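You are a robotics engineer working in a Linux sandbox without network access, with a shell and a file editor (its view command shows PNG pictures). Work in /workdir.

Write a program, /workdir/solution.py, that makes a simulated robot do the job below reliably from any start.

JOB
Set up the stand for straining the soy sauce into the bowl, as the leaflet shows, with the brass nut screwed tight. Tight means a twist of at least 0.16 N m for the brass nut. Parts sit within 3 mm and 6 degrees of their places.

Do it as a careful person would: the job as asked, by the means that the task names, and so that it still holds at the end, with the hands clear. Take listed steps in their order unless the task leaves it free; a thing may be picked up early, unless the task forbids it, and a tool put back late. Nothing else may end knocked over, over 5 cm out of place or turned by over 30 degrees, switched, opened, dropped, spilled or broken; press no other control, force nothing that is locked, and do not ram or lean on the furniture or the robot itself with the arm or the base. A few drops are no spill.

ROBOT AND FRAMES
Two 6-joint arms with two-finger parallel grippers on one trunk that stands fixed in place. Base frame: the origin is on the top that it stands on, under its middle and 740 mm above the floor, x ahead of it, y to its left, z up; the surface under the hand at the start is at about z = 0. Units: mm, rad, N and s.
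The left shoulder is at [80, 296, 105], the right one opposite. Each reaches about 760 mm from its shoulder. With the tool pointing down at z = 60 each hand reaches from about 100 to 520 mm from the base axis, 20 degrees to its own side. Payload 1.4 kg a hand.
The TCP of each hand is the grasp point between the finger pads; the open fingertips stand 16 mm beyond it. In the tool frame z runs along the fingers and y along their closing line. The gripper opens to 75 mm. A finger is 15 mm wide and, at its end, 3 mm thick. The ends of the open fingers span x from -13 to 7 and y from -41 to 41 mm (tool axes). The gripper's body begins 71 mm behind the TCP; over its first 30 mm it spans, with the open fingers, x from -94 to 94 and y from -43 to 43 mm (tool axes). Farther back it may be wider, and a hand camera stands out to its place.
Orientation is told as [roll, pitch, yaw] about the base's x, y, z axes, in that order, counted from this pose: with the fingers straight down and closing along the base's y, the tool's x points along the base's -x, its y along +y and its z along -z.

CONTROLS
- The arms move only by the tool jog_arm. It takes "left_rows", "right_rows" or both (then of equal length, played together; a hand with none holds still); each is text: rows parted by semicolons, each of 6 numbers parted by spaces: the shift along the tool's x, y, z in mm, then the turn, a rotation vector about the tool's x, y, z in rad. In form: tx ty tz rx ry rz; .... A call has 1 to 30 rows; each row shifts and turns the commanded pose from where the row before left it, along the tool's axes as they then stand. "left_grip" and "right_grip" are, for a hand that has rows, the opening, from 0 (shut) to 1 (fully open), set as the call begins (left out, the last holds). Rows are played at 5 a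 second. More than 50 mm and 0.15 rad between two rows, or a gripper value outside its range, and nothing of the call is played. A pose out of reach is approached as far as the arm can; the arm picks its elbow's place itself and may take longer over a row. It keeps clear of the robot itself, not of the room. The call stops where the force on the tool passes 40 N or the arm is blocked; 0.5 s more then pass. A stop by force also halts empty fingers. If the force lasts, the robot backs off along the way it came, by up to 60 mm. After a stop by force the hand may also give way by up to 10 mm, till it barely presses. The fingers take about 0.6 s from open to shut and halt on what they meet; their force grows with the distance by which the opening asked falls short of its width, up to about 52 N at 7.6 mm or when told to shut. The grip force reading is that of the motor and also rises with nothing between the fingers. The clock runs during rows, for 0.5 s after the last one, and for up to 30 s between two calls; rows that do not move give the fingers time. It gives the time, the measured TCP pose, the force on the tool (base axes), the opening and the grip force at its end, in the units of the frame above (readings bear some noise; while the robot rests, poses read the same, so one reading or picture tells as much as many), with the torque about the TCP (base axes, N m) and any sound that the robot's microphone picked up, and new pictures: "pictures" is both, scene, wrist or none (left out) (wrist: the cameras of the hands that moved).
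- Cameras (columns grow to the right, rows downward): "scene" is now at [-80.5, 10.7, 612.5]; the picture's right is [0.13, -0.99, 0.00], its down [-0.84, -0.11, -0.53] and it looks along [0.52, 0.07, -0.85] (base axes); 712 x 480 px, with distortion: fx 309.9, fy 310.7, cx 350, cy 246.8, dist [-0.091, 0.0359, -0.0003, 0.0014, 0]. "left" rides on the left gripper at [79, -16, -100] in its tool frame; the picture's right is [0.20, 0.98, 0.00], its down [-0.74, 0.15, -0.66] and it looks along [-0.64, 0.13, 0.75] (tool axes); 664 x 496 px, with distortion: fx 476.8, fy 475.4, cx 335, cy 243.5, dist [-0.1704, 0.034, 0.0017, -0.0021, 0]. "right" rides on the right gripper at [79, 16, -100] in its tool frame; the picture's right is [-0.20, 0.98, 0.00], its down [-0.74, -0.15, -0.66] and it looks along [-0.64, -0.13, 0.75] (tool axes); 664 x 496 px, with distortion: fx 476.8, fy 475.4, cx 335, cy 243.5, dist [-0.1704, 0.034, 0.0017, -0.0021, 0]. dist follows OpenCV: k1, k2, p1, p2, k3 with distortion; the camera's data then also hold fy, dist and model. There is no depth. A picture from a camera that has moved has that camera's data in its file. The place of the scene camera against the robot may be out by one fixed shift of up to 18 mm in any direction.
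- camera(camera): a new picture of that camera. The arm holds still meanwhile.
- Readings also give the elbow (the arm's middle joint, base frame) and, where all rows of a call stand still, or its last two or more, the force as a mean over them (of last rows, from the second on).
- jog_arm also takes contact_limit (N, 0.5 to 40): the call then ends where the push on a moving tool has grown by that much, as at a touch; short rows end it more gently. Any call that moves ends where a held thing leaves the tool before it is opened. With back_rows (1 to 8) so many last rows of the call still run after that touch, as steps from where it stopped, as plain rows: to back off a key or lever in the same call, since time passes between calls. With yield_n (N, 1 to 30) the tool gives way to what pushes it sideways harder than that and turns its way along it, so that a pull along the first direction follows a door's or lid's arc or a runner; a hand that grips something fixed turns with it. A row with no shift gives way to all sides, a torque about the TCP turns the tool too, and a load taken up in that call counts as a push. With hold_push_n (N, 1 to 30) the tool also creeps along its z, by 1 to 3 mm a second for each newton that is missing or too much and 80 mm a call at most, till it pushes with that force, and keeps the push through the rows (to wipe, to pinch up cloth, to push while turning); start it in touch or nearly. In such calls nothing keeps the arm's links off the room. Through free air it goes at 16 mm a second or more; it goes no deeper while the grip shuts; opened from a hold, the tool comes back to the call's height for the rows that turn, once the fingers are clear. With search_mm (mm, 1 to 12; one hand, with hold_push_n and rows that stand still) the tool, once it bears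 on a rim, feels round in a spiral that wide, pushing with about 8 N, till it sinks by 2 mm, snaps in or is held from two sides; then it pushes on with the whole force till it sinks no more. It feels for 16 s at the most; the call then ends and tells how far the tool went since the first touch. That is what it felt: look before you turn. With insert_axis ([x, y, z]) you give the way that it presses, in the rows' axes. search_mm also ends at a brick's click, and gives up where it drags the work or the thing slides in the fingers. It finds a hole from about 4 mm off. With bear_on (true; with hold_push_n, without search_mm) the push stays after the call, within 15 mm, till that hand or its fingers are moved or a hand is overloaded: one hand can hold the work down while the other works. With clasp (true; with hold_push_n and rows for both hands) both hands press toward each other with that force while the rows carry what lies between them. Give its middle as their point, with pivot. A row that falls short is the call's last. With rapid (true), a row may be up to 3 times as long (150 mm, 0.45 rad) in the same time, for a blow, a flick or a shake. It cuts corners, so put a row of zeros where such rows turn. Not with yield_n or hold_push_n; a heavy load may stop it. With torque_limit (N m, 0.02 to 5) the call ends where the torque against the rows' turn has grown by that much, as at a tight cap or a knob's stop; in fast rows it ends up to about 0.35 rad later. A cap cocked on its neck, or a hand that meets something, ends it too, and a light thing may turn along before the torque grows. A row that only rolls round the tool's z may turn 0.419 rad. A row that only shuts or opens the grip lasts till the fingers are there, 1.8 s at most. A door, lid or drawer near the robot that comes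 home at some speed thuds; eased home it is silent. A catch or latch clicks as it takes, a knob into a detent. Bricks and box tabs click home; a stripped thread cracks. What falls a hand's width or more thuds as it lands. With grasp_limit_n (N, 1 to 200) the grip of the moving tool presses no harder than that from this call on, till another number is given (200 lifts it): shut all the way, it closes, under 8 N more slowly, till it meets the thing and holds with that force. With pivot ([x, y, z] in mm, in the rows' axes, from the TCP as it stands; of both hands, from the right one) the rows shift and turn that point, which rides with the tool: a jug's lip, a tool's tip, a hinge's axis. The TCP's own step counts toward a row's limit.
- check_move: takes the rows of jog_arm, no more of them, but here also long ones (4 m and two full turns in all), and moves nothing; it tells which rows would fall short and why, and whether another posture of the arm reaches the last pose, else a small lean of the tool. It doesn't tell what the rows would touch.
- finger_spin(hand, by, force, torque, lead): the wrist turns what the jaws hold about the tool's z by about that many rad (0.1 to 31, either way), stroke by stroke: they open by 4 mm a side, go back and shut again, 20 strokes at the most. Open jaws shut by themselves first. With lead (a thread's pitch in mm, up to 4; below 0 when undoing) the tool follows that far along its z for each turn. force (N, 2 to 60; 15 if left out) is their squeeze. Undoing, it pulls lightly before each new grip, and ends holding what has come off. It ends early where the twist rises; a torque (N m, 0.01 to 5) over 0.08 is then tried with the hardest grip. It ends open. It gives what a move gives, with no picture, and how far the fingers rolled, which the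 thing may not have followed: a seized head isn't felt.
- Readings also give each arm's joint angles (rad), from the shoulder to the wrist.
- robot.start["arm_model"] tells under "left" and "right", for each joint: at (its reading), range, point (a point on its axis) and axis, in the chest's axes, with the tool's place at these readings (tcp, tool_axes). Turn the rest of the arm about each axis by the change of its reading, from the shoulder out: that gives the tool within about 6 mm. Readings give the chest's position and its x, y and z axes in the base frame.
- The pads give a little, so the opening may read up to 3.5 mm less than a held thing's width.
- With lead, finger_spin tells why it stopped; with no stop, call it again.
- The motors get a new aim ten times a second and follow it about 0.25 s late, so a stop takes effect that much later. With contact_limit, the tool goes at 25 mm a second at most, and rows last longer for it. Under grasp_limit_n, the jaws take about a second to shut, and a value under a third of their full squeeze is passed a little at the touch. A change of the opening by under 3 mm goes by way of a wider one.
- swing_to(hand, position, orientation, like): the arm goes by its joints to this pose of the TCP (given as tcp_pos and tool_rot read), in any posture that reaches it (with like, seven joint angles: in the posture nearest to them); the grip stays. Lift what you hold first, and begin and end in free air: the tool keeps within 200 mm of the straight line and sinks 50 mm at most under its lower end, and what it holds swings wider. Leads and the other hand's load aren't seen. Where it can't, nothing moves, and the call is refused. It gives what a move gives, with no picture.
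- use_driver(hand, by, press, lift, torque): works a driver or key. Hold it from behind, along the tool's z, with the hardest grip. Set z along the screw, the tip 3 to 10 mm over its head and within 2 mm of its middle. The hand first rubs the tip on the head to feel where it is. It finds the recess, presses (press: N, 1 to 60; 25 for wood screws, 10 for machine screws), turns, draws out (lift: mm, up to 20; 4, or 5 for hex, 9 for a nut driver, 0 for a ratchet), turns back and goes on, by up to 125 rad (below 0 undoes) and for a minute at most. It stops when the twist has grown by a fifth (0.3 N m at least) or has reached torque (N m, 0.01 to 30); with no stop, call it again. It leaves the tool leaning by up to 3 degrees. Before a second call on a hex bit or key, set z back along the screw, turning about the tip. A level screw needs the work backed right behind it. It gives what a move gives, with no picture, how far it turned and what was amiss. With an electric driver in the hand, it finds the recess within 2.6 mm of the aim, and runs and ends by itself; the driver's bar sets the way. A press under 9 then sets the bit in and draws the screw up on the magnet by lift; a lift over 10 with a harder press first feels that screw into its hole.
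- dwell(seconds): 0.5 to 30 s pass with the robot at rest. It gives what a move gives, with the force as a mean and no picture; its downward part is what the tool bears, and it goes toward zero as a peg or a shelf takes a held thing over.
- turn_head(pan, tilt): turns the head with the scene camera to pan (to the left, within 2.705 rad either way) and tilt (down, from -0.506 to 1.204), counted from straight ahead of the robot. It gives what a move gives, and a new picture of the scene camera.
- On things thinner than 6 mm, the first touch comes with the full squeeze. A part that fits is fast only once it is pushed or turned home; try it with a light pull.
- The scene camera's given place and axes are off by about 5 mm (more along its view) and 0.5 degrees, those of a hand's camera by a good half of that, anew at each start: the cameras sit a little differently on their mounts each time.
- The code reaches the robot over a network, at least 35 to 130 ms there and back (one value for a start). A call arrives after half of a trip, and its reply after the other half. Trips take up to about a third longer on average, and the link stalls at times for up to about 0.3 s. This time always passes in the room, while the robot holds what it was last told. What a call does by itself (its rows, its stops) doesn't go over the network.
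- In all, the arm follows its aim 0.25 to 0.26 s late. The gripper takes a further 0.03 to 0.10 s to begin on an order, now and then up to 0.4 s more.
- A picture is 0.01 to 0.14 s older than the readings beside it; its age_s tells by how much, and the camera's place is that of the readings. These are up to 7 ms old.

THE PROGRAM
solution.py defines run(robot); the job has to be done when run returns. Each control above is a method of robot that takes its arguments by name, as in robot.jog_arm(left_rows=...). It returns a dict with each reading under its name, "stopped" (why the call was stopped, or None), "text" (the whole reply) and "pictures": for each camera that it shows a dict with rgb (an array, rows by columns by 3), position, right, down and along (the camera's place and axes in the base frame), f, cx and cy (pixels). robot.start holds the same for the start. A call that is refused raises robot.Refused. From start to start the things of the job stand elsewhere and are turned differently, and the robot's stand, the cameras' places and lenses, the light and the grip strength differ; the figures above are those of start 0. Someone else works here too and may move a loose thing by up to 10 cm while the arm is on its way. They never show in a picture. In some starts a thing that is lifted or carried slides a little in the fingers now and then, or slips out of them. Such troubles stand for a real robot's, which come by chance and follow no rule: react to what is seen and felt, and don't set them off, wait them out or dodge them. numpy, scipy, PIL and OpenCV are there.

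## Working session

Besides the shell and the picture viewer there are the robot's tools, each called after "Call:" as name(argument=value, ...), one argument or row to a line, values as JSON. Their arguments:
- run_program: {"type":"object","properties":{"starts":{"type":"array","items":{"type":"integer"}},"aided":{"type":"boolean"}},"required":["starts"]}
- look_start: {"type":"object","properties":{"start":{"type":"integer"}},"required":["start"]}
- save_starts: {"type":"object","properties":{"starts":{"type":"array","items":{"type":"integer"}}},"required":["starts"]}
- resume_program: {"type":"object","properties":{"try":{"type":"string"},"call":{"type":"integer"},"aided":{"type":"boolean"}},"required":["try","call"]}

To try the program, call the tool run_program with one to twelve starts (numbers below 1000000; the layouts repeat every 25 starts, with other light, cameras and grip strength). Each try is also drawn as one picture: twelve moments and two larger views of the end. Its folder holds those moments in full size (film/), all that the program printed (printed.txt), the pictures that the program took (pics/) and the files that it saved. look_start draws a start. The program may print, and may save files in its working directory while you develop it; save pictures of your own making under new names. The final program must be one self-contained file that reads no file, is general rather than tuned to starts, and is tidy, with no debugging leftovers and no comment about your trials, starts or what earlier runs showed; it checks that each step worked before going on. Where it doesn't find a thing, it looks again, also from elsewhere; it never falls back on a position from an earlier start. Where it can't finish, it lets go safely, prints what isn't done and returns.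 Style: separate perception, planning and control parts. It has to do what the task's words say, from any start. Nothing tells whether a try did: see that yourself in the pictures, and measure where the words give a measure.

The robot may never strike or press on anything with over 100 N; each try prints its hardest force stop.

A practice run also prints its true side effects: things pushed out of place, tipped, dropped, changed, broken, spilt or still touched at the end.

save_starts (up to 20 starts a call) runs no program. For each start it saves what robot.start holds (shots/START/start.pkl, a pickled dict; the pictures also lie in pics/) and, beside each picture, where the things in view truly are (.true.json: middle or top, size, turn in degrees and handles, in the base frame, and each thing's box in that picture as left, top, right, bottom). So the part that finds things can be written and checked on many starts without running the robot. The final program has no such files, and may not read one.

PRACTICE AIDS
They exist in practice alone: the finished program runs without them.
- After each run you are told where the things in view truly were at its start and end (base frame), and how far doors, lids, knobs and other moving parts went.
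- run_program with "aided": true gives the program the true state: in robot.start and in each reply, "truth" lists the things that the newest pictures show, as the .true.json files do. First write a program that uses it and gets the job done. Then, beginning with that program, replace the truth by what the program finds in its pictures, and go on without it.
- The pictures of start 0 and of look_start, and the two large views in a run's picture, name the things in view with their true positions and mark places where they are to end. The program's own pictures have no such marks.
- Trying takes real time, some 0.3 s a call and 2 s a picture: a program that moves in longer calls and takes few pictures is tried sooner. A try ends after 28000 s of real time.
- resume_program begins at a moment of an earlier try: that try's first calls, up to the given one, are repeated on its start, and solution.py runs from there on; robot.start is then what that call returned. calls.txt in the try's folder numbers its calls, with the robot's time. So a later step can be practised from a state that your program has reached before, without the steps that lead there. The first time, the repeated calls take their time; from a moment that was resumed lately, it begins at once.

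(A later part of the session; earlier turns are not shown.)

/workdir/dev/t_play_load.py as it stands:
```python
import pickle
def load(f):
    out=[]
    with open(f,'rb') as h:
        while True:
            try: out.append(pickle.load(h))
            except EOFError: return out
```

```bash
cd /workdir; ls -lt /tmp/*.pkl dev/*.pkl 2>/dev/null | head; cat dev/x_dev.py; cat dev/ed.py; cat dev/t_plan.py; cat dev/show.py; df -h /workdir | tail -1; ls runs | tail -20
```

```text
-rw-r--r-- 1 agent agent   331314 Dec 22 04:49 /tmp/h1.pkl
-rw-r--r-- 1 agent agent   313407 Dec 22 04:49 /tmp/h2.pkl
-rw-r--r-- 1 agent agent        0 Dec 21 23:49 dev/rec.pkl
-rw-r--r-- 1 agent agent 64523306 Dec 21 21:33 /tmp/ims.pkl
-rw-r--r-- 1 agent agent      878 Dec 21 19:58 dev/fing.pkl
-rw-r--r-- 1 agent agent    30757 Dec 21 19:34 dev/ba1.pkl
-rw-r--r-- 1 agent agent    13316 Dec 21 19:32 dev/ba0.pkl
# ---- development wrapper: logs, checkpoints
import pickle, time, traceback, io, sys
np.set_printoptions(precision=1, suppress=True, linewidth=200)
class D: n=0; log=None; rec=None; t=0; scout=None; t0=time.time(); pic=None; truth={}; step=STEPS[0]
def say(*a):
    if D.log is None: D.log=open('log.txt','w'); D.rec=open('rec.pkl','wb')
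    print(f'[{D.n} {D.t:.0f}s]',*a,file=D.log,flush=True)
def nm(b): return next((k for k,v in D.scout.things.items() if v is b),'?')
def wrap(cls,name):
    def deco(f):
        old=getattr(cls,name); setattr(cls,name,lambda self,*a,**k: f(old,self,*a,**k))
    return deco
@wrap(Scout,'__init__')
def _(old,self,rig):
    old(self,rig); D.scout=self; say('start')
@wrap(Rig,'call')
def _(old,self,control,**k):
    D.n+=1
    if D.n>1400: raise RuntimeError('too many calls')
    r=old(self,control,**k); D.t=r.get('t',D.t)
    if r.get('pictures'): D.pic=(D.n,list(r['pictures'])[0])
    if r.get('stopped'): say('STOPPED',r['stopped'])
    for line in r.get('text','').split('\n'):
        if 'sound' in line.lower() or 'heard' in line.lower(): say('SOUND',line)
    if D.rec: pickle.dump(dict(k='call',n=D.n,control=control,args=k,rep={a:b for a,b in r.items() if a not in('pictures',)},cmd={s:h.command for s,h in self.hands.items()},post={s:h.arm.posture for s,h in self.hands.items()}),D.rec)
    return r
@wrap(World,'register')
def _(old,self,view,bodies,*a,**k):
    self.recall(view); c0=view.source.camera(); t0=time.time()
    v=old(self,view,bodies,*a,**k); c1=view.source.camera()
    held=''
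    for b in bodies:
        if isinstance(b.carrier,Arm) and b in v: held+=f' held {to_step(b.anchor@from_step(self.belief.mean[b.block])@inverse(b.anchor))*[1,1,1,1e3,1e3,1e3]}'
    say('  reg',D.pic,to_step(inverse(c0)@c1)*[1,1,1,1e3,1e3,1e3],f'{time.time()-t0:.1f}s',' '.join(f'{nm(b)[:7]}:{s:.2f}' for b,s in v.items()),held)
    pickle.dump(dict(k='reg',pic=D.pic,cam=c1,bodies=[(nm(b),b.pose()) for b in self.bodies],verdict={nm(b):s for b,s in v.items()},tools={s:(a.pose(),a.opening) for s,a in self.arms.items()}),D.rec); D.rec.flush()
    return v
@wrap(World,'relocate')
def _(old,self,view,body,*a,**k):
    p=body.pose(); r=old(self,view,body,*a,**k); say('RELOCATE',nm(body),r,to_step(inverse(p)@body.pose())*[1,1,1,1e3,1e3,1e3]); return r
@wrap(Body,'loosen')
def _(old,self,share=1.0):
    if share==1: say('SLIP',nm(self))
    old(self,share)
@wrap(World,'align_fingers')
def _(old,self,arm,p):
    s=old(self,arm,p); say('fingers',arm.side,f'{s:.2f}',self.belief.mean[arm.mount]*[1,1,1,1e3,1e3,1e3]); return s
@wrap(Scout,'note')
def _(old,self,name,kind,p):
    say('note',name,kind.centre(p),f'tilt {tilt_of(p):.2f}'); return old(self,name,kind,p)
@wrap(Scout,'confirm')
def _(old,self,view,name,*a):
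    s=old(self,view,name,*a); say('confirm',name,f'{s:.2f}',self.things[name].trusted); return s
@wrap(Scout,'seek')
def _(old,self,name,thorough):
    say('SEEK',name,thorough); return old(self,name,thorough)
@wrap(Scout,'aim')
def _(old,self,*a,**k):
    h=old(self,*a,**k)
    if h: c=h.arm.camera(); say('aim',h.side,a[0],'dir',np.round(c[:3,2],2).tolist(),f'range {norm(c[:3,3]-a[0]):.0f}')
    else: say('NO VIEWPOINT',a[0])
    return h
def err(h,tool):
    p=h.arm.pose(); return np.r_[p[:3,3]-tool[:3,3],to_step(p@inverse(tool))[3:]*1e3]
@wrap(Hand,'glide')
def _(old,self,tool,*a,**k):
    d=tool[:3,3]-self.arm.pose()[:3,3]; old(self,tool,*a,**k); say('glide',self.side,d,'err',err(self,tool),'F',self.rig.reply[self.side+'_force'],self.arm.opening)
@wrap(Hand,'trim')
def _(old,self,tool,point,*a,**k):
    n=D.n; old(self,tool,point,*a,**k); say('trim',D.n-n,'err',(apply(self.arm.pose(),point[None])-apply(tool,point[None]))[0],err(self,tool)[3:],'bias',self.leads.mean[:,0]*1e3,'f',np.round(self.leads.mean[:,1],2).tolist())
@wrap(Hand,'travel')
def _(old,self,c):
    old(self,c); say('travel',self.side,len(c),np.round(c[-1],2).tolist(),'short',(c[-1]-self.arm.posture)*1e3)
@wrap(Hand,'set_opening')
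def _(old,self,o,**k):
    old(self,o,**k); say('opening',self.side,o,'->',self.arm.opening,self.rig.reply[self.side+'_gripper_force'])
@wrap(Insertion,'wiggle')
def _(old,self,tool,push):
    p=self.hand.arm.pose(); old(self,tool,push); say('WIGGLE',push,err(self.hand,p))
@wrap(Insertion,'line_up')
def _(old,self,nudge):
    say('LINEUP',nudge); old(self,nudge)
@wrap(Porter,'measure_hold')
def _(old,self,h,c):
    r=old(self,h,c); p=h.arm.load; st=D.step; off=inverse(self.things[st.host].pose()@st.seat)@p.pose()
    g=inverse(p.relative()); say('hold',nm(p),r,'tcp',g[:3,3],'z',np.round(g[:3,2],2).tolist(),'| off',apply(off,np.array([(0,0,st.mouth)]))[0]-(0,0,st.mouth),off[:2,2]*1e3,f'yaw {np.arctan2(off[1,0],off[0,0])*1e3:.0f}'); return r
@wrap(Porter,'set_down')
def _(old,self,h,p):
    say('SETDOWN',p[:3,3],f'tilt {tilt_of(p):.2f}'); old(self,h,p)
@wrap(Assembler,'sits')
def _(old,self,st):
    r=old(self,st); say('seat',st.part,bool(r),self.seat_error(st)*[1,1,1,1e3,1e3,1e3]); return r
@wrap(Assembler,'complete')
def _(old,self,st):
    D.step=st; say('=====',st.part); old(self,st); say('DONE',st.part,f'real {time.time()-D.t0:.0f}s'); checkpoint(st.part.split()[0])
@wrap(Scout,'survey')
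def _(old,self):
    say('survey'); old(self); checkpoint('survey')
_oi=Setback.__init__
def _si(self,*a): _oi(self,*a); say('SETBACK',*a)
Setback.__init__=_si
KINDS=[*FURNITURE.values(),*PART_KINDS.values()]
def checkpoint(tag):
    s=D.scout; W=s.world; ref=lambda c: None if c is None else c.side if isinstance(c,Arm) else nm(c)
    pickle.dump(dict(n=D.n,mean=W.belief.mean,cov=W.belief.covariance,white=W.casts,depth=W.table_depth,told=W.head.told,
        bodies=[(nm(b),KINDS.index(b.kind),ref(b.carrier),b.anchor,b.trusted,b.slip) for b in W.bodies],
        arms={k:(a.readings,a.lag,a.opening,ref(a.load),a.looks) for k,a in W.arms.items()},
        hands={k:(h.command,h.way,h.leads.mean,h.leads.covariance) for k,h in s.rig.hands.items()}),open(f'ck_{tag}.pkl','wb'))
    say('CHECKPOINT',tag,D.n)
def restore(robot,path):
    c=pickle.load(open(path,'rb')) if isinstance(path,str) else pickle.loads(path)
    class R0:
        start=robot.start if 'left_joint angles' in robot.start else robot.dwell(seconds=.5)
        def __getattr__(s,k): return getattr(robot,k)
    A=Assembler(R0()); W,s,rig=A.world,A.scout,A.rig; D.n=c['n']+('left_joint angles' not in robot.start); say('restored')
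    for name,k,*_ in c['bodies']: s.things[name]=W.add(KINDS[k])
    get=lambda r: None if r is None else W.arms.get(r) or s.things[r]
    for name,_,car,anchor,tr,slip in c['bodies']: b=s.things[name]; b.carrier,b.anchor,b.trusted,b.slip=get(car),anchor,tr,slip
    W.belief.mean,W.belief.covariance,W.casts,W.table_depth,W.head.told=c['mean'],c['cov'],{k:v for k,v in c['white'].items() if isinstance(v,list)},c['depth'],c['told']
    for k,a in W.arms.items(): a.readings,a.lag,a.opening,l,a.looks=c['arms'][k]; a.load=get(l)
    for k,h in rig.hands.items(): h.command,h.way,h.leads.mean,h.leads.covariance=c['hands'][k]
    return A
_run=run
def run(robot):
    try: (RUN if 'RUN' in globals() else _run)(robot)
    except BaseException as e:
        say(traceback.format_exc()); print(traceback.format_exc()[-600:])
    print(f'end {D.n} calls {D.t:.0f}s real {time.time()-D.t0:.0f}s')
@wrap(Hand,'swoop')
def _(old,self,tool,point,*a,**k):
    old(self,tool,point,*a,**k); say('swoop err',(apply(self.arm.pose(),point[None])-apply(tool,point[None]))[0],err(self,tool)[3:],'bias',self.leads.mean[:,0]*1e3,'f',np.round(self.leads.mean[:,1],2).tolist())
@wrap(Screwing,'sweep')
def _(old,self,h,**k):
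    old(self,h,**k); r=self.rig.reply; s=self.hand.side; say('sweep',round(h[-1],2),'err',err(self.hand,self.tools(h[-1])),'F',r[s+'_force'],'M',r[s+'_moment'],self.hand.arm.opening,r[s+'_gripper_force'])
@wrap(Assembler,'seek_on_seat')
def _(old,self,st):
    say('SEEKSEAT',st.part); old(self,st); say('SEEKSEAT ->',self.things[st.part].trusted,self.seat_error(st)*[1,1,1,1e3,1e3,1e3])
@wrap(Screwing,'watch')
def _(old,self,*a):
    old(self,*a); say('NUT',(self.nut.relative()-self.step.seat)[:3,3].round(2).tolist(),self.nut.relative()[:2,2]*1e3,'hand err',err(self.hand,self.tools(self.headings[0])))
def sub(f,a,b):
    f='/workdir/'+f; s=open(f).read(); assert a in s,(f,a); open(f,'w').write(s.replace(a,b,1))
def cut(f,a,b,new):
    f='/workdir/'+f; s=open(f).read(); i=s.index(a); j=s.index(b,i) if b else len(s); open(f,'w').write(s[:i]+new+s[j:])
from tru import *
import sys
def world_of(s):
    W=World(); TH={}
    for t in truth(survey_log(s)):
        k=KN[t['name']]; b=W.add(k); b.trusted=k not in (TUB,LEAFLET); b.name=t['name']; b.put(None,tpose(t),spread(1,.01)); TH.setdefault(k,[]).append(b)
    gb=TH[GREEN_BOARD][0].pose()[:3,3]
    for k,o in ((BASE,(-5,-250)),(LEAFLET,(255,-440)),(TUB,(80,-760))):
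        if k not in TH: b=W.add(k); b.trusted=k is BASE; b.put(None,shift(gb[0]+o[0],gb[1]+o[1],0),spread(1,.01)); TH[k]=[b]
    for a in W.arms.values(): a.note(PARKED.copy(),np.zeros(6),75); a.looks=9
    g=TABLE_GRID; W.table_depth=np.minimum(np.minimum(g[:,0]-20,700-g[:,0]),780-abs(g[:,1]))
    return W,TH
def desc(k,g):
    z=g[:3,2]; return f'lean {np.degrees(np.arccos(-z[2])):.0f} tcp {g[:3,3].round(0)}'
if __name__=='__main__':
  for st in STEPS:
    t0=time.time(); print(st.part,len(grips_for(st.kind)[0]),f'{time.time()-t0:.1f}s')
  for s in map(int,sys.argv[1:]):
    W,TH=world_of(s); N={'base':TH[BASE][0]}; print('== layout',s,N['base'].pose()[:2,3])
    for st in STEPS:
        if not TH.get(st.kind): print('  missing',st.part); b=W.add(st.kind); b.put(N[st.host],st.seat,spread(1,.01)); N[st.part]=b; continue
        b=N[st.part]=TH[st.kind].pop(0); t0=time.time(); out=''
        try:
            T=Transfer(W,b,N[st.host].pose()@st.seat,st.travel+HOVER,[]); nf={sd:int(np.isfinite(v).sum()) for sd,v in T.onward.items()}
            for it in range(3):
                side,tool=T.pick(LIFT+(20 if st.kind is POST else 0)); a=W.arms[side]
                R=Room(W,a); a.opening=opening_for(st.kind); q=R.postures(tool@shift(0,0,-STAND_OFF)); r1=R.route(q)
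                g0=Room(W,a,[b]).gaps(R.postures(tool)[None],a.opening)[0]
                b.put(a,inverse(tool)@b.pose(),spread(1,.01)); a.load=b; a.note(a.posture_for(shift(0,0,LIFT+(20 if st.kind is POST else 0))@tool),np.zeros(6),st.kind.width)
                stop,pose=T.destination(side); t2=pose@inverse(b.relative()); R=Room(W,a); q2=R.postures(shift(0,0,stop.rise)@t2); r2=R.route(q2)
                out+=f' {side[0]} {desc(st.kind,inverse(b.relative()))} guard {R.guard_gaps(R.postures(tool)[None],opening_for(st.kind),40)[0]:.0f}/{R.guard_gaps(R.postures(t2)[None],opening_for(st.kind),40)[0]:.0f} gap {g0:.0f}/{R.gaps(R.postures(t2)[None],opening_for(st.kind))[0]:.0f} az {np.degrees(np.arctan2(t2[1,2],t2[0,2])):.0f} q {q2} r{len(r1)}{len(r2)}'
                if st.kind is NUT and stop is T.seat: sk=best_stroke(W,b,pose); out+=f' stroke {sk[0]} {len(sk[2])}'
                if stop is T.seat:
                    a.note(q2,np.zeros(6),st.kind.width); o=W.arms['left' if side=='right' else 'right']
                    tg=pose[:3,3]+st.travel*UP; vp=viewpoints(Room(W,o),tg,220,.3,[a.camera()[:3,2]])
                    if vp: c=Room(W,o).tools(vp[0][1])@o.lens(); d=tg-c[:3,3]; out+=f' wit {vp[0][0]:.1f} d{norm(d):.0f} el{np.degrees(np.arcsin(-unit(d)[2])):.0f} x{np.degrees(np.arccos(unit(d)@a.camera()[:3,2])):.0f} r{len(Room(W,o).route(vp[0][1]))}'
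                    else: out+=' NOWIT'
                a.load=None; b.put(None,pose,spread(1,.01)); a.note(a.posture_for(t2@shift(0,0,-STAND_OFF)),np.zeros(6),opening_for(st.kind)); out+=f' back{len(Room(W,a).route(PARKED))}'; a.note(PARKED.copy(),np.zeros(6),75)
                if stop is T.seat: break
                out+=' REGRASP'
        except Setback as e: out+=f' FAIL {e}'
        for a in W.arms.values(): a.load=None; a.note(PARKED.copy(),np.zeros(6),75)
        b.put(N[st.host],st.seat,spread(1,.01))
        print(f'  {st.part:10s} {time.time()-t0:.1f}s',list(nf.values()),out,flush=True)
from tru import *
from t_play_load import load
import sys,os
KK={**FURNITURE,**PART_KINDS}
def pic(run,n,name):
    f=f'{run}/pics/{n:03d}_{name}'; j=json.load(open(f+'.json')); j['rgb']=cv2.imread(f+'.png')[...,::-1].copy(); return j
def rundir(t): return glob.glob(f'/workdir/runs/{t}*')[0]
def picmap(run,R):
    calls=[(r['n'],r['args'].get('camera','scene')) for r in R if r['k']=='call' and r['control'] in('camera','turn_head')]
    files=sorted((int(os.path.basename(f).split('_')[0]),os.path.basename(f)[:-4].split('_')[1]) for f in glob.glob(run+'/pics/*.png')); 
    return dict(zip(calls[::-1],files[::-1]))
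if __name__=='__main__':
    run=rundir(sys.argv[1]); R=load(run+'/rec.pkl'); M=picmap(run,R); ims=[]; raw='raw' in sys.argv; zoom='zoom' in sys.argv
    for n in [int(a) for a in sys.argv[2:] if a.isdigit()]:
        key=[k for k in M if k[0]==n][0]; v=View(pic(run,*M[key])); rr=[r for r in R if r['k']=='reg' and r['pic'][0]==n]; sc=2 if zoom else 1
        im=cv2.resize(v.rgb[...,::-1],None,fx=sc,fy=sc,interpolation=cv2.INTER_CUBIC)
        if rr and not raw: im=overlay(v,rr[-1]['cam'],[(KK[k].solid,p) for k,p in rr[-1]['bodies']],sc)
        if zoom: im=im[140:640,330:1000].copy()
        cv2.putText(im,str(key),(5,20),0,.6,(0,255,255),2); ims.append(im)
    mont(ims,'/workdir/view/m1.png',min(len(ims),2 if len(ims)<=4 else 3),1 if len(ims)<=4 else .8)
/dev/vda        252G  5.3G   76G   7% /
024_start107
024_start108
024_start109
024_start112
024_start124
025_start102
025_start103
025_start104
025_start106
025_start114
025_start118
025_start149
026_start0
027_start203
027_start204
027_start205
027_start210
027_start211
027_start213
027_start224
```

```bash
cd /workdir/dev; cat > /tmp/an.py <<'E'
import pickle,numpy as np
res=pickle.load(open('/tmp/h1.pkl','rb'))+pickle.load(open('/tmp/h2.pkl','rb'))
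print(len(res))
for k in (30,60,90):
    T=[];F=[]
    for run,key,rng,sup,P in res:
        if rng>400: continue
        s=P[:,0]/(P[:,1]+k); near=np.r_[0:3,118:120]; here=s[near].max(); j=12+s[12:109].argmax()
        T.append((here,P[near,1].max())); F.append((s[j],here,run[-3:],key[0],j*3,P[j,1],round(rng)))
    T=np.array(T); print(k,'true pct (n>=60)',np.percentile(T[T[:,1]>=60,0],[2,5,10,25,50,75]).round(3))
    print('  top false',[(round(f[0],2),round(f[1],2))+f[2:] for f in sorted(F,reverse=True)[:12]])
for run,key,rng,sup,P in res:
    s=P[:,0]/(P[:,1]+60); near=np.r_[0:3,118:120]; j=12+s[12:109].argmax()
    print(run[-3:],key,f'{rng:.0f} {sup:.2f} here {s[near].max():.2f} n{P[0,1]:.0f} other {s[j]:.2f} @{j*3} n{P[j,1]:.0f}')
E
python3 /tmp/an.py
```

```text
216
30 true pct (n>=60) [0.018 0.037 0.153 0.199 0.225 0.25 ]
  top false [(np.float64(0.28), np.float64(0.31), '205', 604, np.int64(36), np.float64(99.0), 274), (np.float64(0.26), np.float64(0.29), '224', 747, np.int64(42), np.float64(108.0), 225), (np.float64(0.25), np.float64(0.29), '224', 743, np.int64(51), np.float64(94.0), 223), (np.float64(0.25), np.float64(0.04), '224', 654, np.int64(216), np.float64(104.0), 208), (np.float64(0.23), np.float64(0.01), '224', 643, np.int64(207), np.float64(154.0), 163), (np.float64(0.22), np.float64(0.05), '224', 620, np.int64(207), np.float64(187.0), 164), (np.float64(0.22), np.float64(0.28), '224', 756, np.int64(39), np.float64(122.0), 224), (np.float64(0.22), np.float64(0.02), '204', 31, np.int64(204), np.float64(187.0), 254), (np.float64(0.22), np.float64(0.0), '224', 633, np.int64(207), np.float64(124.0), 163), (np.float64(0.21), np.float64(0.28), '224', 751, np.int64(36), np.float64(125.0), 225), (np.float64(0.18), np.float64(0.26), '205', 612, np.int64(42),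 np.float64(99.0), 279), (np.float64(0.17), np.float64(0.28), '205', 598, np.int64(36), np.float64(104.0), 274)]
60 true pct (n>=60) [0.015 0.031 0.134 0.171 0.193 0.215]
  top false [(np.float64(0.22), np.float64(0.25), '205', 604, np.int64(36), np.float64(99.0), 274), (np.float64(0.21), np.float64(0.25), '224', 747, np.int64(42), np.float64(108.0), 225), (np.float64(0.2), np.float64(0.25), '224', 743, np.int64(36), np.float64(120.0), 223), (np.float64(0.2), np.float64(0.03), '224', 654, np.int64(216), np.float64(104.0), 208), (np.float64(0.2), np.float64(0.01), '224', 643, np.int64(207), np.float64(154.0), 163), (np.float64(0.19), np.float64(0.04), '224', 620, np.int64(207), np.float64(187.0), 164), (np.float64(0.19), np.float64(0.02), '204', 31, np.int64(204), np.float64(187.0), 254), (np.float64(0.18), np.float64(0.24), '224', 756, np.int64(39), np.float64(122.0), 224), (np.float64(0.18), np.float64(0.0), '224', 633, np.int64(207), np.float64(124.0), 163), (np.float64(0.18), np.float64(0.24), '224', 751, np.int64(36), np.float64(125.0), 225), (np.float64(0.14), np.float64(0.22), '205', 612, np.int64(42), np.float64(99.0), 279), (np.float64(0.14), np.float64(0.23), '205', 598, np.int64(36), np.float64(104.0), 274)]
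90 true pct (n>=60) [0.013 0.027 0.119 0.151 0.17  0.194]
  top false [(np.float64(0.19), np.float64(0.22), '205', 604, np.int64(36), np.float64(99.0), 274), (np.float64(0.18), np.float64(0.22), '224', 747, np.int64(42), np.float64(108.0), 225), (np.float64(0.18), np.float64(0.22), '224', 743, np.int64(36), np.float64(120.0), 223), (np.float64(0.17), np.float64(0.01), '224', 643, np.int64(207), np.float64(154.0), 163), (np.float64(0.17), np.float64(0.03), '224', 620, np.int64(207), np.float64(187.0), 164), (np.float64(0.17), np.float64(0.03), '224', 654, np.int64(216), np.float64(104.0), 208), (np.float64(0.17), np.float64(0.01), '204', 31, np.int64(204), np.float64(187.0), 254), (np.float64(0.16), np.float64(0.0), '224', 633, np.int64(207), np.float64(124.0), 163), (np.float64(0.16), np.float64(0.21), '224', 756, np.int64(39), np.float64(122.0), 224), (np.float64(0.15), np.float64(0.21), '224', 751, np.int64(36), np.float64(125.0), 225), (np.float64(0.12), np.float64(0.18), '205', 612, np.int64(42), np.float64(99.0), 279), (np.float64(0.12), np.float64(0.2), '205', 598, np.int64(36), np.float64(104.0), 274)]
224 (28, 'right') 260 0.73 here 0.00 n0 other 0.04 @201 n181
224 (32, 'left') 310 0.35 here 0.03 n44 other 0.02 @309 n148
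224 (56, 'right') 347 0.44 here 0.02 n105 other 0.02 @273 n41
224 (187, 'left') 545 0.60 here 0.01 n5 other 0.03 @195 n52
224 (205, 'left') 545 0.73 here 0.04 n11 other 0.07 @66 n37
224 (233, 'left') 540 0.63 here 0.00 n0 other 0.05 @303 n75
224 (255, 'right') 111 0.31 here 0.02 n468 other 0.04 @213 n47
224 (439, 'left') 546 0.52 here 0.01 n29 other 0.01 @120 n11
224 (620, 'right') 164 0.82 here 0.04 n118 other 0.19 @207 n187
224 (633, 'right') 163 0.73 here 0.00 n125 other 0.18 @207 n124
224 (643, 'right') 163 0.71 here 0.01 n127 other 0.20 @207 n154
224 (654, 'right') 208 0.53 here 0.03 n291 other 0.20 @216 n104
224 (670, 'left') 135 0.55 here 0.00 n25 other 0.09 @207 n342
224 (688, 'right') 129 0.50 here 0.01 n223 other 0.07 @81 n28
224 (708, 'left') 293 0.74 here 0.28 n184 other 0.01 @240 n158
224 (725, 'right') 215 0.70 here 0.15 n112 other 0.02 @36 n86
224 (736, 'left') 148 0.65 here 0.12 n75 other 0.03 @243 n277
224 (743, 'right') 223 0.73 here 0.25 n153 other 0.20 @36 n120
224 (747, 'right') 225 0.78 here 0.25 n155 other 0.21 @42 n108
224 (751, 'right') 225 0.71 here 0.24 n151 other 0.18 @36 n125
224 (756, 'right') 224 0.72 here 0.24 n155 other 0.18 @39 n122
224 (775, 'right') 309 0.59 here 0.23 n172 other 0.05 @81 n164
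224 (780, 'left') 164 0.58 here 0.19 n140 other 0.03 @180 n262
224 (783, 'left') 160 0.57 here 0.19 n139 other 0.04 @183 n264
224 (786, 'left') 162 0.59 here 0.19 n145 other 0.04 @180 n280
224 (789, 'left') 156 0.59 here 0.18 n132 other 0.05 @261 n176
224 (792, 'left') 151 0.67 here 0.18 n122 other 0.05 @78 n18
224 (797, 'left') 200 0.68 here 0.18 n113 other 0.04 @177 n243
203 (31, 'right') 294 0.78 here 0.27 n167 other 0.02 @42 n148
203 (33, 'right') 315 0.79 here 0.04 n0 other 0.03 @207 n133
203 (35, 'left') 401 0.59 here 0.00 n0 other 0.07 @123 n59
203 (74, 'left') 417 0.62 here 0.00 n0 other 0.14 @96 n69
203 (255, 'right') 282 0.68 here 0.00 n0 other 0.02 @144 n195
203 (287, 'right') 341 0.51 here 0.00 n0 other 0.04 @150 n130
203 (324, 'left') 472 0.47 here 0.10 n50 other 0.03 @186 n75
203 (359, 'left') 519 0.40 here 0.09 n37 other 0.01 @318 n63
203 (629, 'right') 169 0.79 here 0.19 n137 other 0.01 @210 n182
203 (643, 'right') 169 0.80 here 0.18 n140 other 0.04 @72 n72
203 (654, 'left') 279 0.60 here 0.00 n0 other 0.04 @270 n10
203 (658, 'left') 280 0.75 here 0.00 n0 other 0.10 @273 n36
203 (660, 'left') 279 0.71 here 0.00 n0 other 0.09 @270 n27
203 (665, 'left') 280 0.65 here 0.21 n100 other 0.05 @270 n135
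203 (686, 'left') 292 0.63 here 0.22 n132 other 0.05 @111 n18
203 (691, 'right') 179 0.49 here 0.18 n230 other 0.04 @165 n74
203 (694, 'right') 179 0.53 here 0.18 n245 other 0.06 @165 n70
203 (697, 'right') 171 0.58 here 0.18 n317 other 0.04 @174 n107
203 (701, 'right') 171 0.61 here 0.22 n304 other 0.06 @165 n64
203 (704, 'right') 164 0.65 here 0.21 n309 other 0.05 @195 n184
203 (709, 'right') 213 0.60 here 0.20 n226 other 0.05 @141 n34
204 (31, 'right') 254 0.52 here 0.02 n130 other 0.19 @204 n187
204 (35, 'left') 502 0.17 here 0.01 n43 other 0.07 @303 n40
204 (51, 'right') 296 0.78 here 0.25 n145 other 0.03 @111 n151
204 (72, 'left') 503 0.71 here 0.08 n22 other 0.05 @297 n44
204 (191, 'right') 371 0.77 here 0.21 n67 other 0.02 @219 n134
204 (207, 'right') 359 0.76 here 0.10 n20 other 0.02 @219 n141
204 (216, 'right') 308 0.60 here 0.00 n0 other 0.04 @228 n101
204 (244, 'left') 480 0.60 here 0.18 n78 other 0.05 @267 n51
204 (264, 'left') 480 0.59 here 0.18 n75 other 0.05 @267 n52
204 (349, 'left') 527 0.66 here 0.20 n79 other 0.04 @255 n69
204 (369, 'left') 528 0.63 here 0.16 n46 other 0.08 @195 n17
204 (582, 'left') 270 0.77 here 0.08 n10 other 0.05 @117 n113
204 (590, 'left') 275 0.77 here 0.05 n0 other 0.06 @147 n139
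204 (593, 'left') 275 0.80 here 0.03 n0 other 0.08 @132 n120
204 (596, 'left') 278 0.88 here 0.03 n0 other 0.07 @279 n117
204 (599, 'left') 283 0.71 here 0.05 n5 other 0.07 @252 n111
204 (604, 'left') 284 0.65 here 0.16 n68 other 0.05 @255 n143
204 (620, 'right') 298 0.66 here 0.16 n146 other 0.07 @273 n142
204 (624, 'left') 159 0.52 here 0.16 n76 other 0.06 @291 n222
204 (627, 'left') 158 0.60 here 0.15 n74 other 0.06 @291 n235
204 (630, 'left') 151 0.61 here 0.17 n72 other 0.05 @66 n44
204 (633, 'left') 147 0.71 here 0.18 n62 other 0.03 @219 n306
204 (638, 'left') 196 0.60 here 0.16 n67 other 0.07 @285 n208
205 (33, 'left') 299 0.72 here 0.28 n181 other 0.04 @273 n183
205 (59, 'right') 248 0.77 here 0.19 n145 other 0.02 @309 n200
205 (61, 'right') 295 0.63 here 0.12 n49 other 0.03 @207 n181
205 (197, 'left') 381 0.61 here 0.23 n97 other 0.03 @288 n127
205 (220, 'left') 323 0.61 here 0.07 n29 other 0.03 @126 n58
205 (364, 'left') 421 0.67 here 0.13 n35 other 0.03 @81 n39
205 (580, 'left') 163 0.61 here 0.21 n99 other 0.02 @234 n258
205 (594, 'left') 163 0.60 here 0.16 n100 other 0.06 @63 n120
205 (598, 'right') 274 0.70 here 0.23 n116 other 0.14 @36 n104
205 (601, 'right') 271 0.78 here 0.19 n121 other 0.07 @324 n67
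205 (604, 'right') 274 0.76 here 0.25 n115 other 0.22 @36 n99
205 (607, 'right') 279 0.73 here 0.22 n117 other 0.12 @36 n101
205 (612, 'right') 279 0.75 here 0.22 n118 other 0.14 @42 n99
205 (628, 'right') 276 0.75 here 0.19 n126 other 0.04 @150 n34
205 (633, 'left') 170 0.67 here 0.20 n162 other 0.04 @204 n258
205 (636, 'left') 169 0.64 here 0.17 n174 other 0.03 @234 n291
205 (639, 'left') 161 0.69 here 0.17 n145 other 0.04 @63 n63
205 (642, 'left') 157 0.68 here 0.16 n129 other 0.09 @54 n90
205 (647, 'left') 207 0.62 here 0.16 n148 other 0.03 @222 n232
106 (31, 'left') 295 0.81 here 0.26 n179 other 0.02 @75 n186
106 (131, 'left') 571 0.39 here 0.10 n28 other 0.01 @279 n47
106 (134, 'left') 571 0.60 here 0.15 n35 other 0.01 @288 n57
106 (174, 'right') 374 0.83 here 0.19 n57 other 0.01 @36 n25
106 (329, 'left') 568 0.65 here 0.14 n39 other 0.01 @285 n65
106 (574, 'left') 188 0.62 here 0.17 n249 other 0.06 @258 n107
106 (595, 'right') 170 0.71 here 0.20 n274 other 0.06 @210 n102
106 (619, 'left') 145 0.66 here 0.03 n9 other 0.05 @276 n210
106 (633, 'left') 147 0.76 here 0.01 n5 other 0.08 @216 n142
106 (634, 'right') 276 0.65 here 0.19 n137 other 0.02 @318 n50
106 (637, 'right') 278 0.67 here 0.20 n146 other 0.02 @309 n60
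106 (640, 'right') 283 0.61 here 0.17 n144 other 0.06 @285 n126
106 (645, 'right') 283 0.60 here 0.17 n149 other 0.05 @285 n139
106 (661, 'left') 285 0.75 here 0.19 n92 other 0.11 @177 n119
106 (666, 'right') 173 0.61 here 0.24 n277 other 0.02 @54 n154
106 (669, 'right') 168 0.64 here 0.23 n291 other 0.05 @186 n187
106 (672, 'right') 172 0.63 here 0.23 n275 other 0.03 @180 n180
106 (675, 'right') 162 0.64 here 0.21 n285 other 0.04 @201 n221
106 (678, 'right') 157 0.60 here 0.17 n281 other 0.02 @216 n268
106 (683, 'right') 205 0.62 here 0.21 n229 other 0.04 @180 n154
210 (28, 'right') 248 0.80 here 0.24 n165 other 0.02 @318 n179
210 (30, 'right') 263 0.55 here 0.00 n0 other 0.01 @315 n217
210 (157, 'left') 681 0.68 here 0.09 n22 other 0.02 @309 n50
210 (173, 'left') 680 0.70 here 0.11 n28 other 0.01 @189 n36
210 (211, 'left') 647 0.64 here 0.13 n51 other 0.16 @90 n59
210 (316, 'left') 679 0.72 here 0.12 n30 other 0.01 @309 n50
210 (387, 'left') 378 0.71 here 0.06 n54 other 0.01 @324 n29
210 (601, 'right') 153 0.50 here 0.18 n435 other 0.04 @120 n48
210 (612, 'left') 274 0.71 here 0.00 n0 other 0.08 @108 n121
210 (615, 'left') 272 0.72 here 0.00 n0 other 0.07 @111 n100
210 (618, 'left') 276 0.76 here 0.00 n0 other 0.06 @81 n82
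210 (621, 'left') 282 0.76 here 0.00 n0 other 0.09 @264 n133
210 (626, 'left') 282 0.64 here 0.18 n71 other 0.06 @261 n148
210 (642, 'left') 290 0.74 here 0.19 n119 other 0.09 @57 n31
210 (647, 'right') 175 0.55 here 0.18 n247 other 0.03 @156 n40
210 (650, 'right') 174 0.57 here 0.19 n281 other 0.04 @159 n54
210 (653, 'right') 165 0.58 here 0.22 n283 other 0.06 @180 n159
210 (656, 'right') 160 0.65 here 0.21 n283 other 0.05 @186 n171
210 (661, 'right') 208 0.59 here 0.19 n248 other 0.06 @150 n53
211 (32, 'right') 241 0.80 here 0.27 n174 other 0.05 @294 n202
211 (36, 'left') 384 0.57 here 0.16 n43 other 0.04 @126 n77
211 (60, 'left') 504 0.66 here 0.06 n4 other 0.07 @48 n32
211 (151, 'left') 545 0.62 here 0.18 n68 other 0.01 @183 n13
211 (184, 'left') 571 0.65 here 0.08 n49 other 0.05 @324 n22
211 (202, 'left') 568 0.80 here 0.00 n0 other 0.07 @123 n32
211 (239, 'left') 474 0.68 here 0.14 n53 other 0.07 @39 n81
211 (260, 'left') 475 0.68 here 0.14 n60 other 0.07 @42 n77
211 (293, 'left') 515 0.38 here 0.16 n55 other 0.02 @288 n12
211 (313, 'left') 514 0.64 here 0.17 n65 other 0.01 @288 n19
211 (368, 'left') 532 0.73 here 0.20 n77 other 0.06 @72 n28
211 (404, 'left') 583 0.70 here 0.14 n49 other 0.05 @57 n28
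211 (592, 'right') 152 0.62 here 0.14 n31 other 0.03 @216 n136
211 (612, 'right') 167 0.85 here 0.20 n143 other 0.03 @87 n288
211 (623, 'left') 216 0.74 here 0.00 n0 other 0.09 @51 n32
211 (626, 'left') 215 0.60 here 0.00 n0 other 0.10 @39 n37
211 (629, 'left') 220 0.61 here 0.00 n0 other 0.10 @54 n35
211 (632, 'left') 220 0.74 here 0.00 n0 other 0.08 @141 n119
211 (635, 'left') 222 0.79 here 0.05 n4 other 0.10 @273 n64
211 (640, 'left') 223 0.73 here 0.06 n34 other 0.06 @276 n71
211 (656, 'left') 278 0.67 here 0.15 n81 other 0.09 @138 n117
211 (661, 'right') 168 0.61 here 0.23 n277 other 0.04 @180 n203
211 (664, 'right') 164 0.60 here 0.22 n260 other 0.05 @186 n228
211 (667, 'right') 158 0.71 here 0.19 n258 other 0.04 @198 n233
211 (670, 'right') 153 0.68 here 0.19 n271 other 0.03 @63 n54
211 (675, 'right') 201 0.68 here 0.22 n219 other 0.04 @60 n99
213 (37, 'left') 251 0.76 here 0.26 n219 other 0.05 @165 n153
213 (39, 'left') 322 0.67 here 0.19 n69 other 0.05 @288 n103
213 (41, 'left') 379 0.54 here 0.20 n112 other 0.09 @324 n116
213 (175, 'left') 617 0.64 here 0.16 n65 other 0.05 @258 n70
213 (211, 'left') 458 0.61 here 0.21 n92 other 0.04 @324 n89
213 (273, 'right') 263 0.59 here 0.19 n94 other 0.10 @165 n54
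213 (343, 'left') 590 0.62 here 0.13 n44 other 0.06 @309 n27
213 (563, 'right') 201 0.58 here 0.21 n156 other 0.04 @156 n126
213 (584, 'right') 186 0.54 here 0.13 n248 other 0.05 @135 n67
213 (600, 'left') 271 0.80 here 0.10 n28 other 0.02 @195 n77
213 (609, 'left') 276 0.70 here 0.09 n24 other 0.07 @159 n117
213 (615, 'left') 278 0.82 here 0.10 n20 other 0.09 @156 n121
213 (618, 'left') 281 0.69 here 0.05 n12 other 0.05 @60 n27
213 (623, 'left') 281 0.66 here 0.13 n28 other 0.08 @51 n16
213 (640, 'left') 285 0.66 here 0.23 n130 other 0.06 @102 n27
213 (645, 'right') 170 0.54 here 0.20 n248 other 0.06 @168 n88
213 (648, 'right') 170 0.51 here 0.21 n299 other 0.07 @168 n83
213 (651, 'right') 172 0.55 here 0.21 n251 other 0.05 @171 n110
213 (654, 'right') 170 0.53 here 0.22 n289 other 0.04 @177 n144
213 (657, 'right') 165 0.58 here 0.21 n299 other 0.05 @201 n200
213 (660, 'right') 159 0.65 here 0.21 n305 other 0.03 @171 n83
213 (665, 'right') 206 0.61 here 0.22 n247 other 0.05 @141 n16
149 (28, 'right') 265 0.73 here 0.00 n0 other 0.07 @318 n53
149 (34, 'left') 331 0.63 here 0.00 n0 other 0.03 @168 n121
149 (44, 'right') 170 0.59 here 0.03 n14 other 0.02 @162 n222
149 (97, 'right') 258 0.55 here 0.20 n99 other 0.04 @309 n164
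149 (170, 'left') 541 0.56 here 0.00 n0 other 0.02 @210 n53
149 (200, 'right') 314 0.57 here 0.00 n0 other 0.02 @321 n165
149 (214, 'right') 374 0.70 here 0.21 n81 other 0.00 @306 n86
149 (228, 'right') 355 0.68 here 0.20 n74 other 0.00 @297 n54
149 (249, 'left') 512 0.53 here 0.18 n83 other 0.02 @303 n65
149 (610, 'right') 162 0.59 here 0.21 n321 other 0.04 @168 n27
149 (619, 'right') 209 0.73 here 0.23 n252 other 0.03 @192 n156
149 (624, 'right') 296 0.76 here 0.26 n188 other 0.03 @198 n100
149 (629, 'right') 169 0.60 here 0.22 n290 other 0.09 @210 n162
149 (635, 'right') 149 0.63 here 0.15 n233 other 0.04 @102 n73
149 (640, 'left') 268 0.75 here 0.00 n0 other 0.08 @219 n64
149 (645, 'right') 150 0.67 here 0.15 n261 other 0.03 @57 n121
149 (648, 'right') 150 0.69 here 0.19 n260 other 0.05 @78 n23
149 (651, 'right') 149 0.71 here 0.15 n261 other 0.04 @135 n76
149 (654, 'right') 149 0.68 here 0.17 n258 other 0.03 @309 n352
149 (659, 'right') 200 0.62 here 0.22 n246 other 0.04 @225 n203
118 (28, 'left') 356 0.71 here 0.21 n94 other 0.03 @102 n138
118 (32, 'left') 320 0.56 here 0.00 n0 other 0.03 @153 n133
118 (157, 'left') 488 0.60 here 0.00 n0 other 0.02 @162 n26
118 (604, 'right') 181 0.65 here 0.20 n206 other 0.03 @264 n199
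118 (623, 'right') 164 0.56 here 0.13 n281 other 0.07 @195 n157
118 (637, 'right') 146 0.65 here 0.12 n259 other 0.05 @66 n22
118 (646, 'right') 147 0.61 here 0.15 n258 other 0.05 @84 n59
118 (647, 'left') 350 0.69 here 0.04 n0 other 0.05 @126 n142
118 (650, 'left') 353 0.66 here 0.04 n0 other 0.04 @189 n128
118 (653, 'left') 367 0.61 here 0.03 n0 other 0.09 @105 n132
118 (658, 'left') 369 0.65 here 0.20 n80 other 0.08 @105 n128
118 (677, 'left') 281 0.73 here 0.20 n110 other 0.09 @87 n41
118 (682, 'right') 173 0.50 here 0.17 n297 other 0.04 @168 n73
118 (685, 'right') 172 0.51 here 0.19 n313 other 0.05 @174 n119
118 (688, 'right') 171 0.53 here 0.18 n322 other 0.06 @174 n112
118 (691, 'right') 165 0.56 here 0.19 n319 other 0.06 @165 n40
118 (694, 'right') 159 0.60 here 0.17 n317 other 0.04 @189 n158
118 (699, 'right') 205 0.55 here 0.19 n245 other 0.06 @129 n32
```

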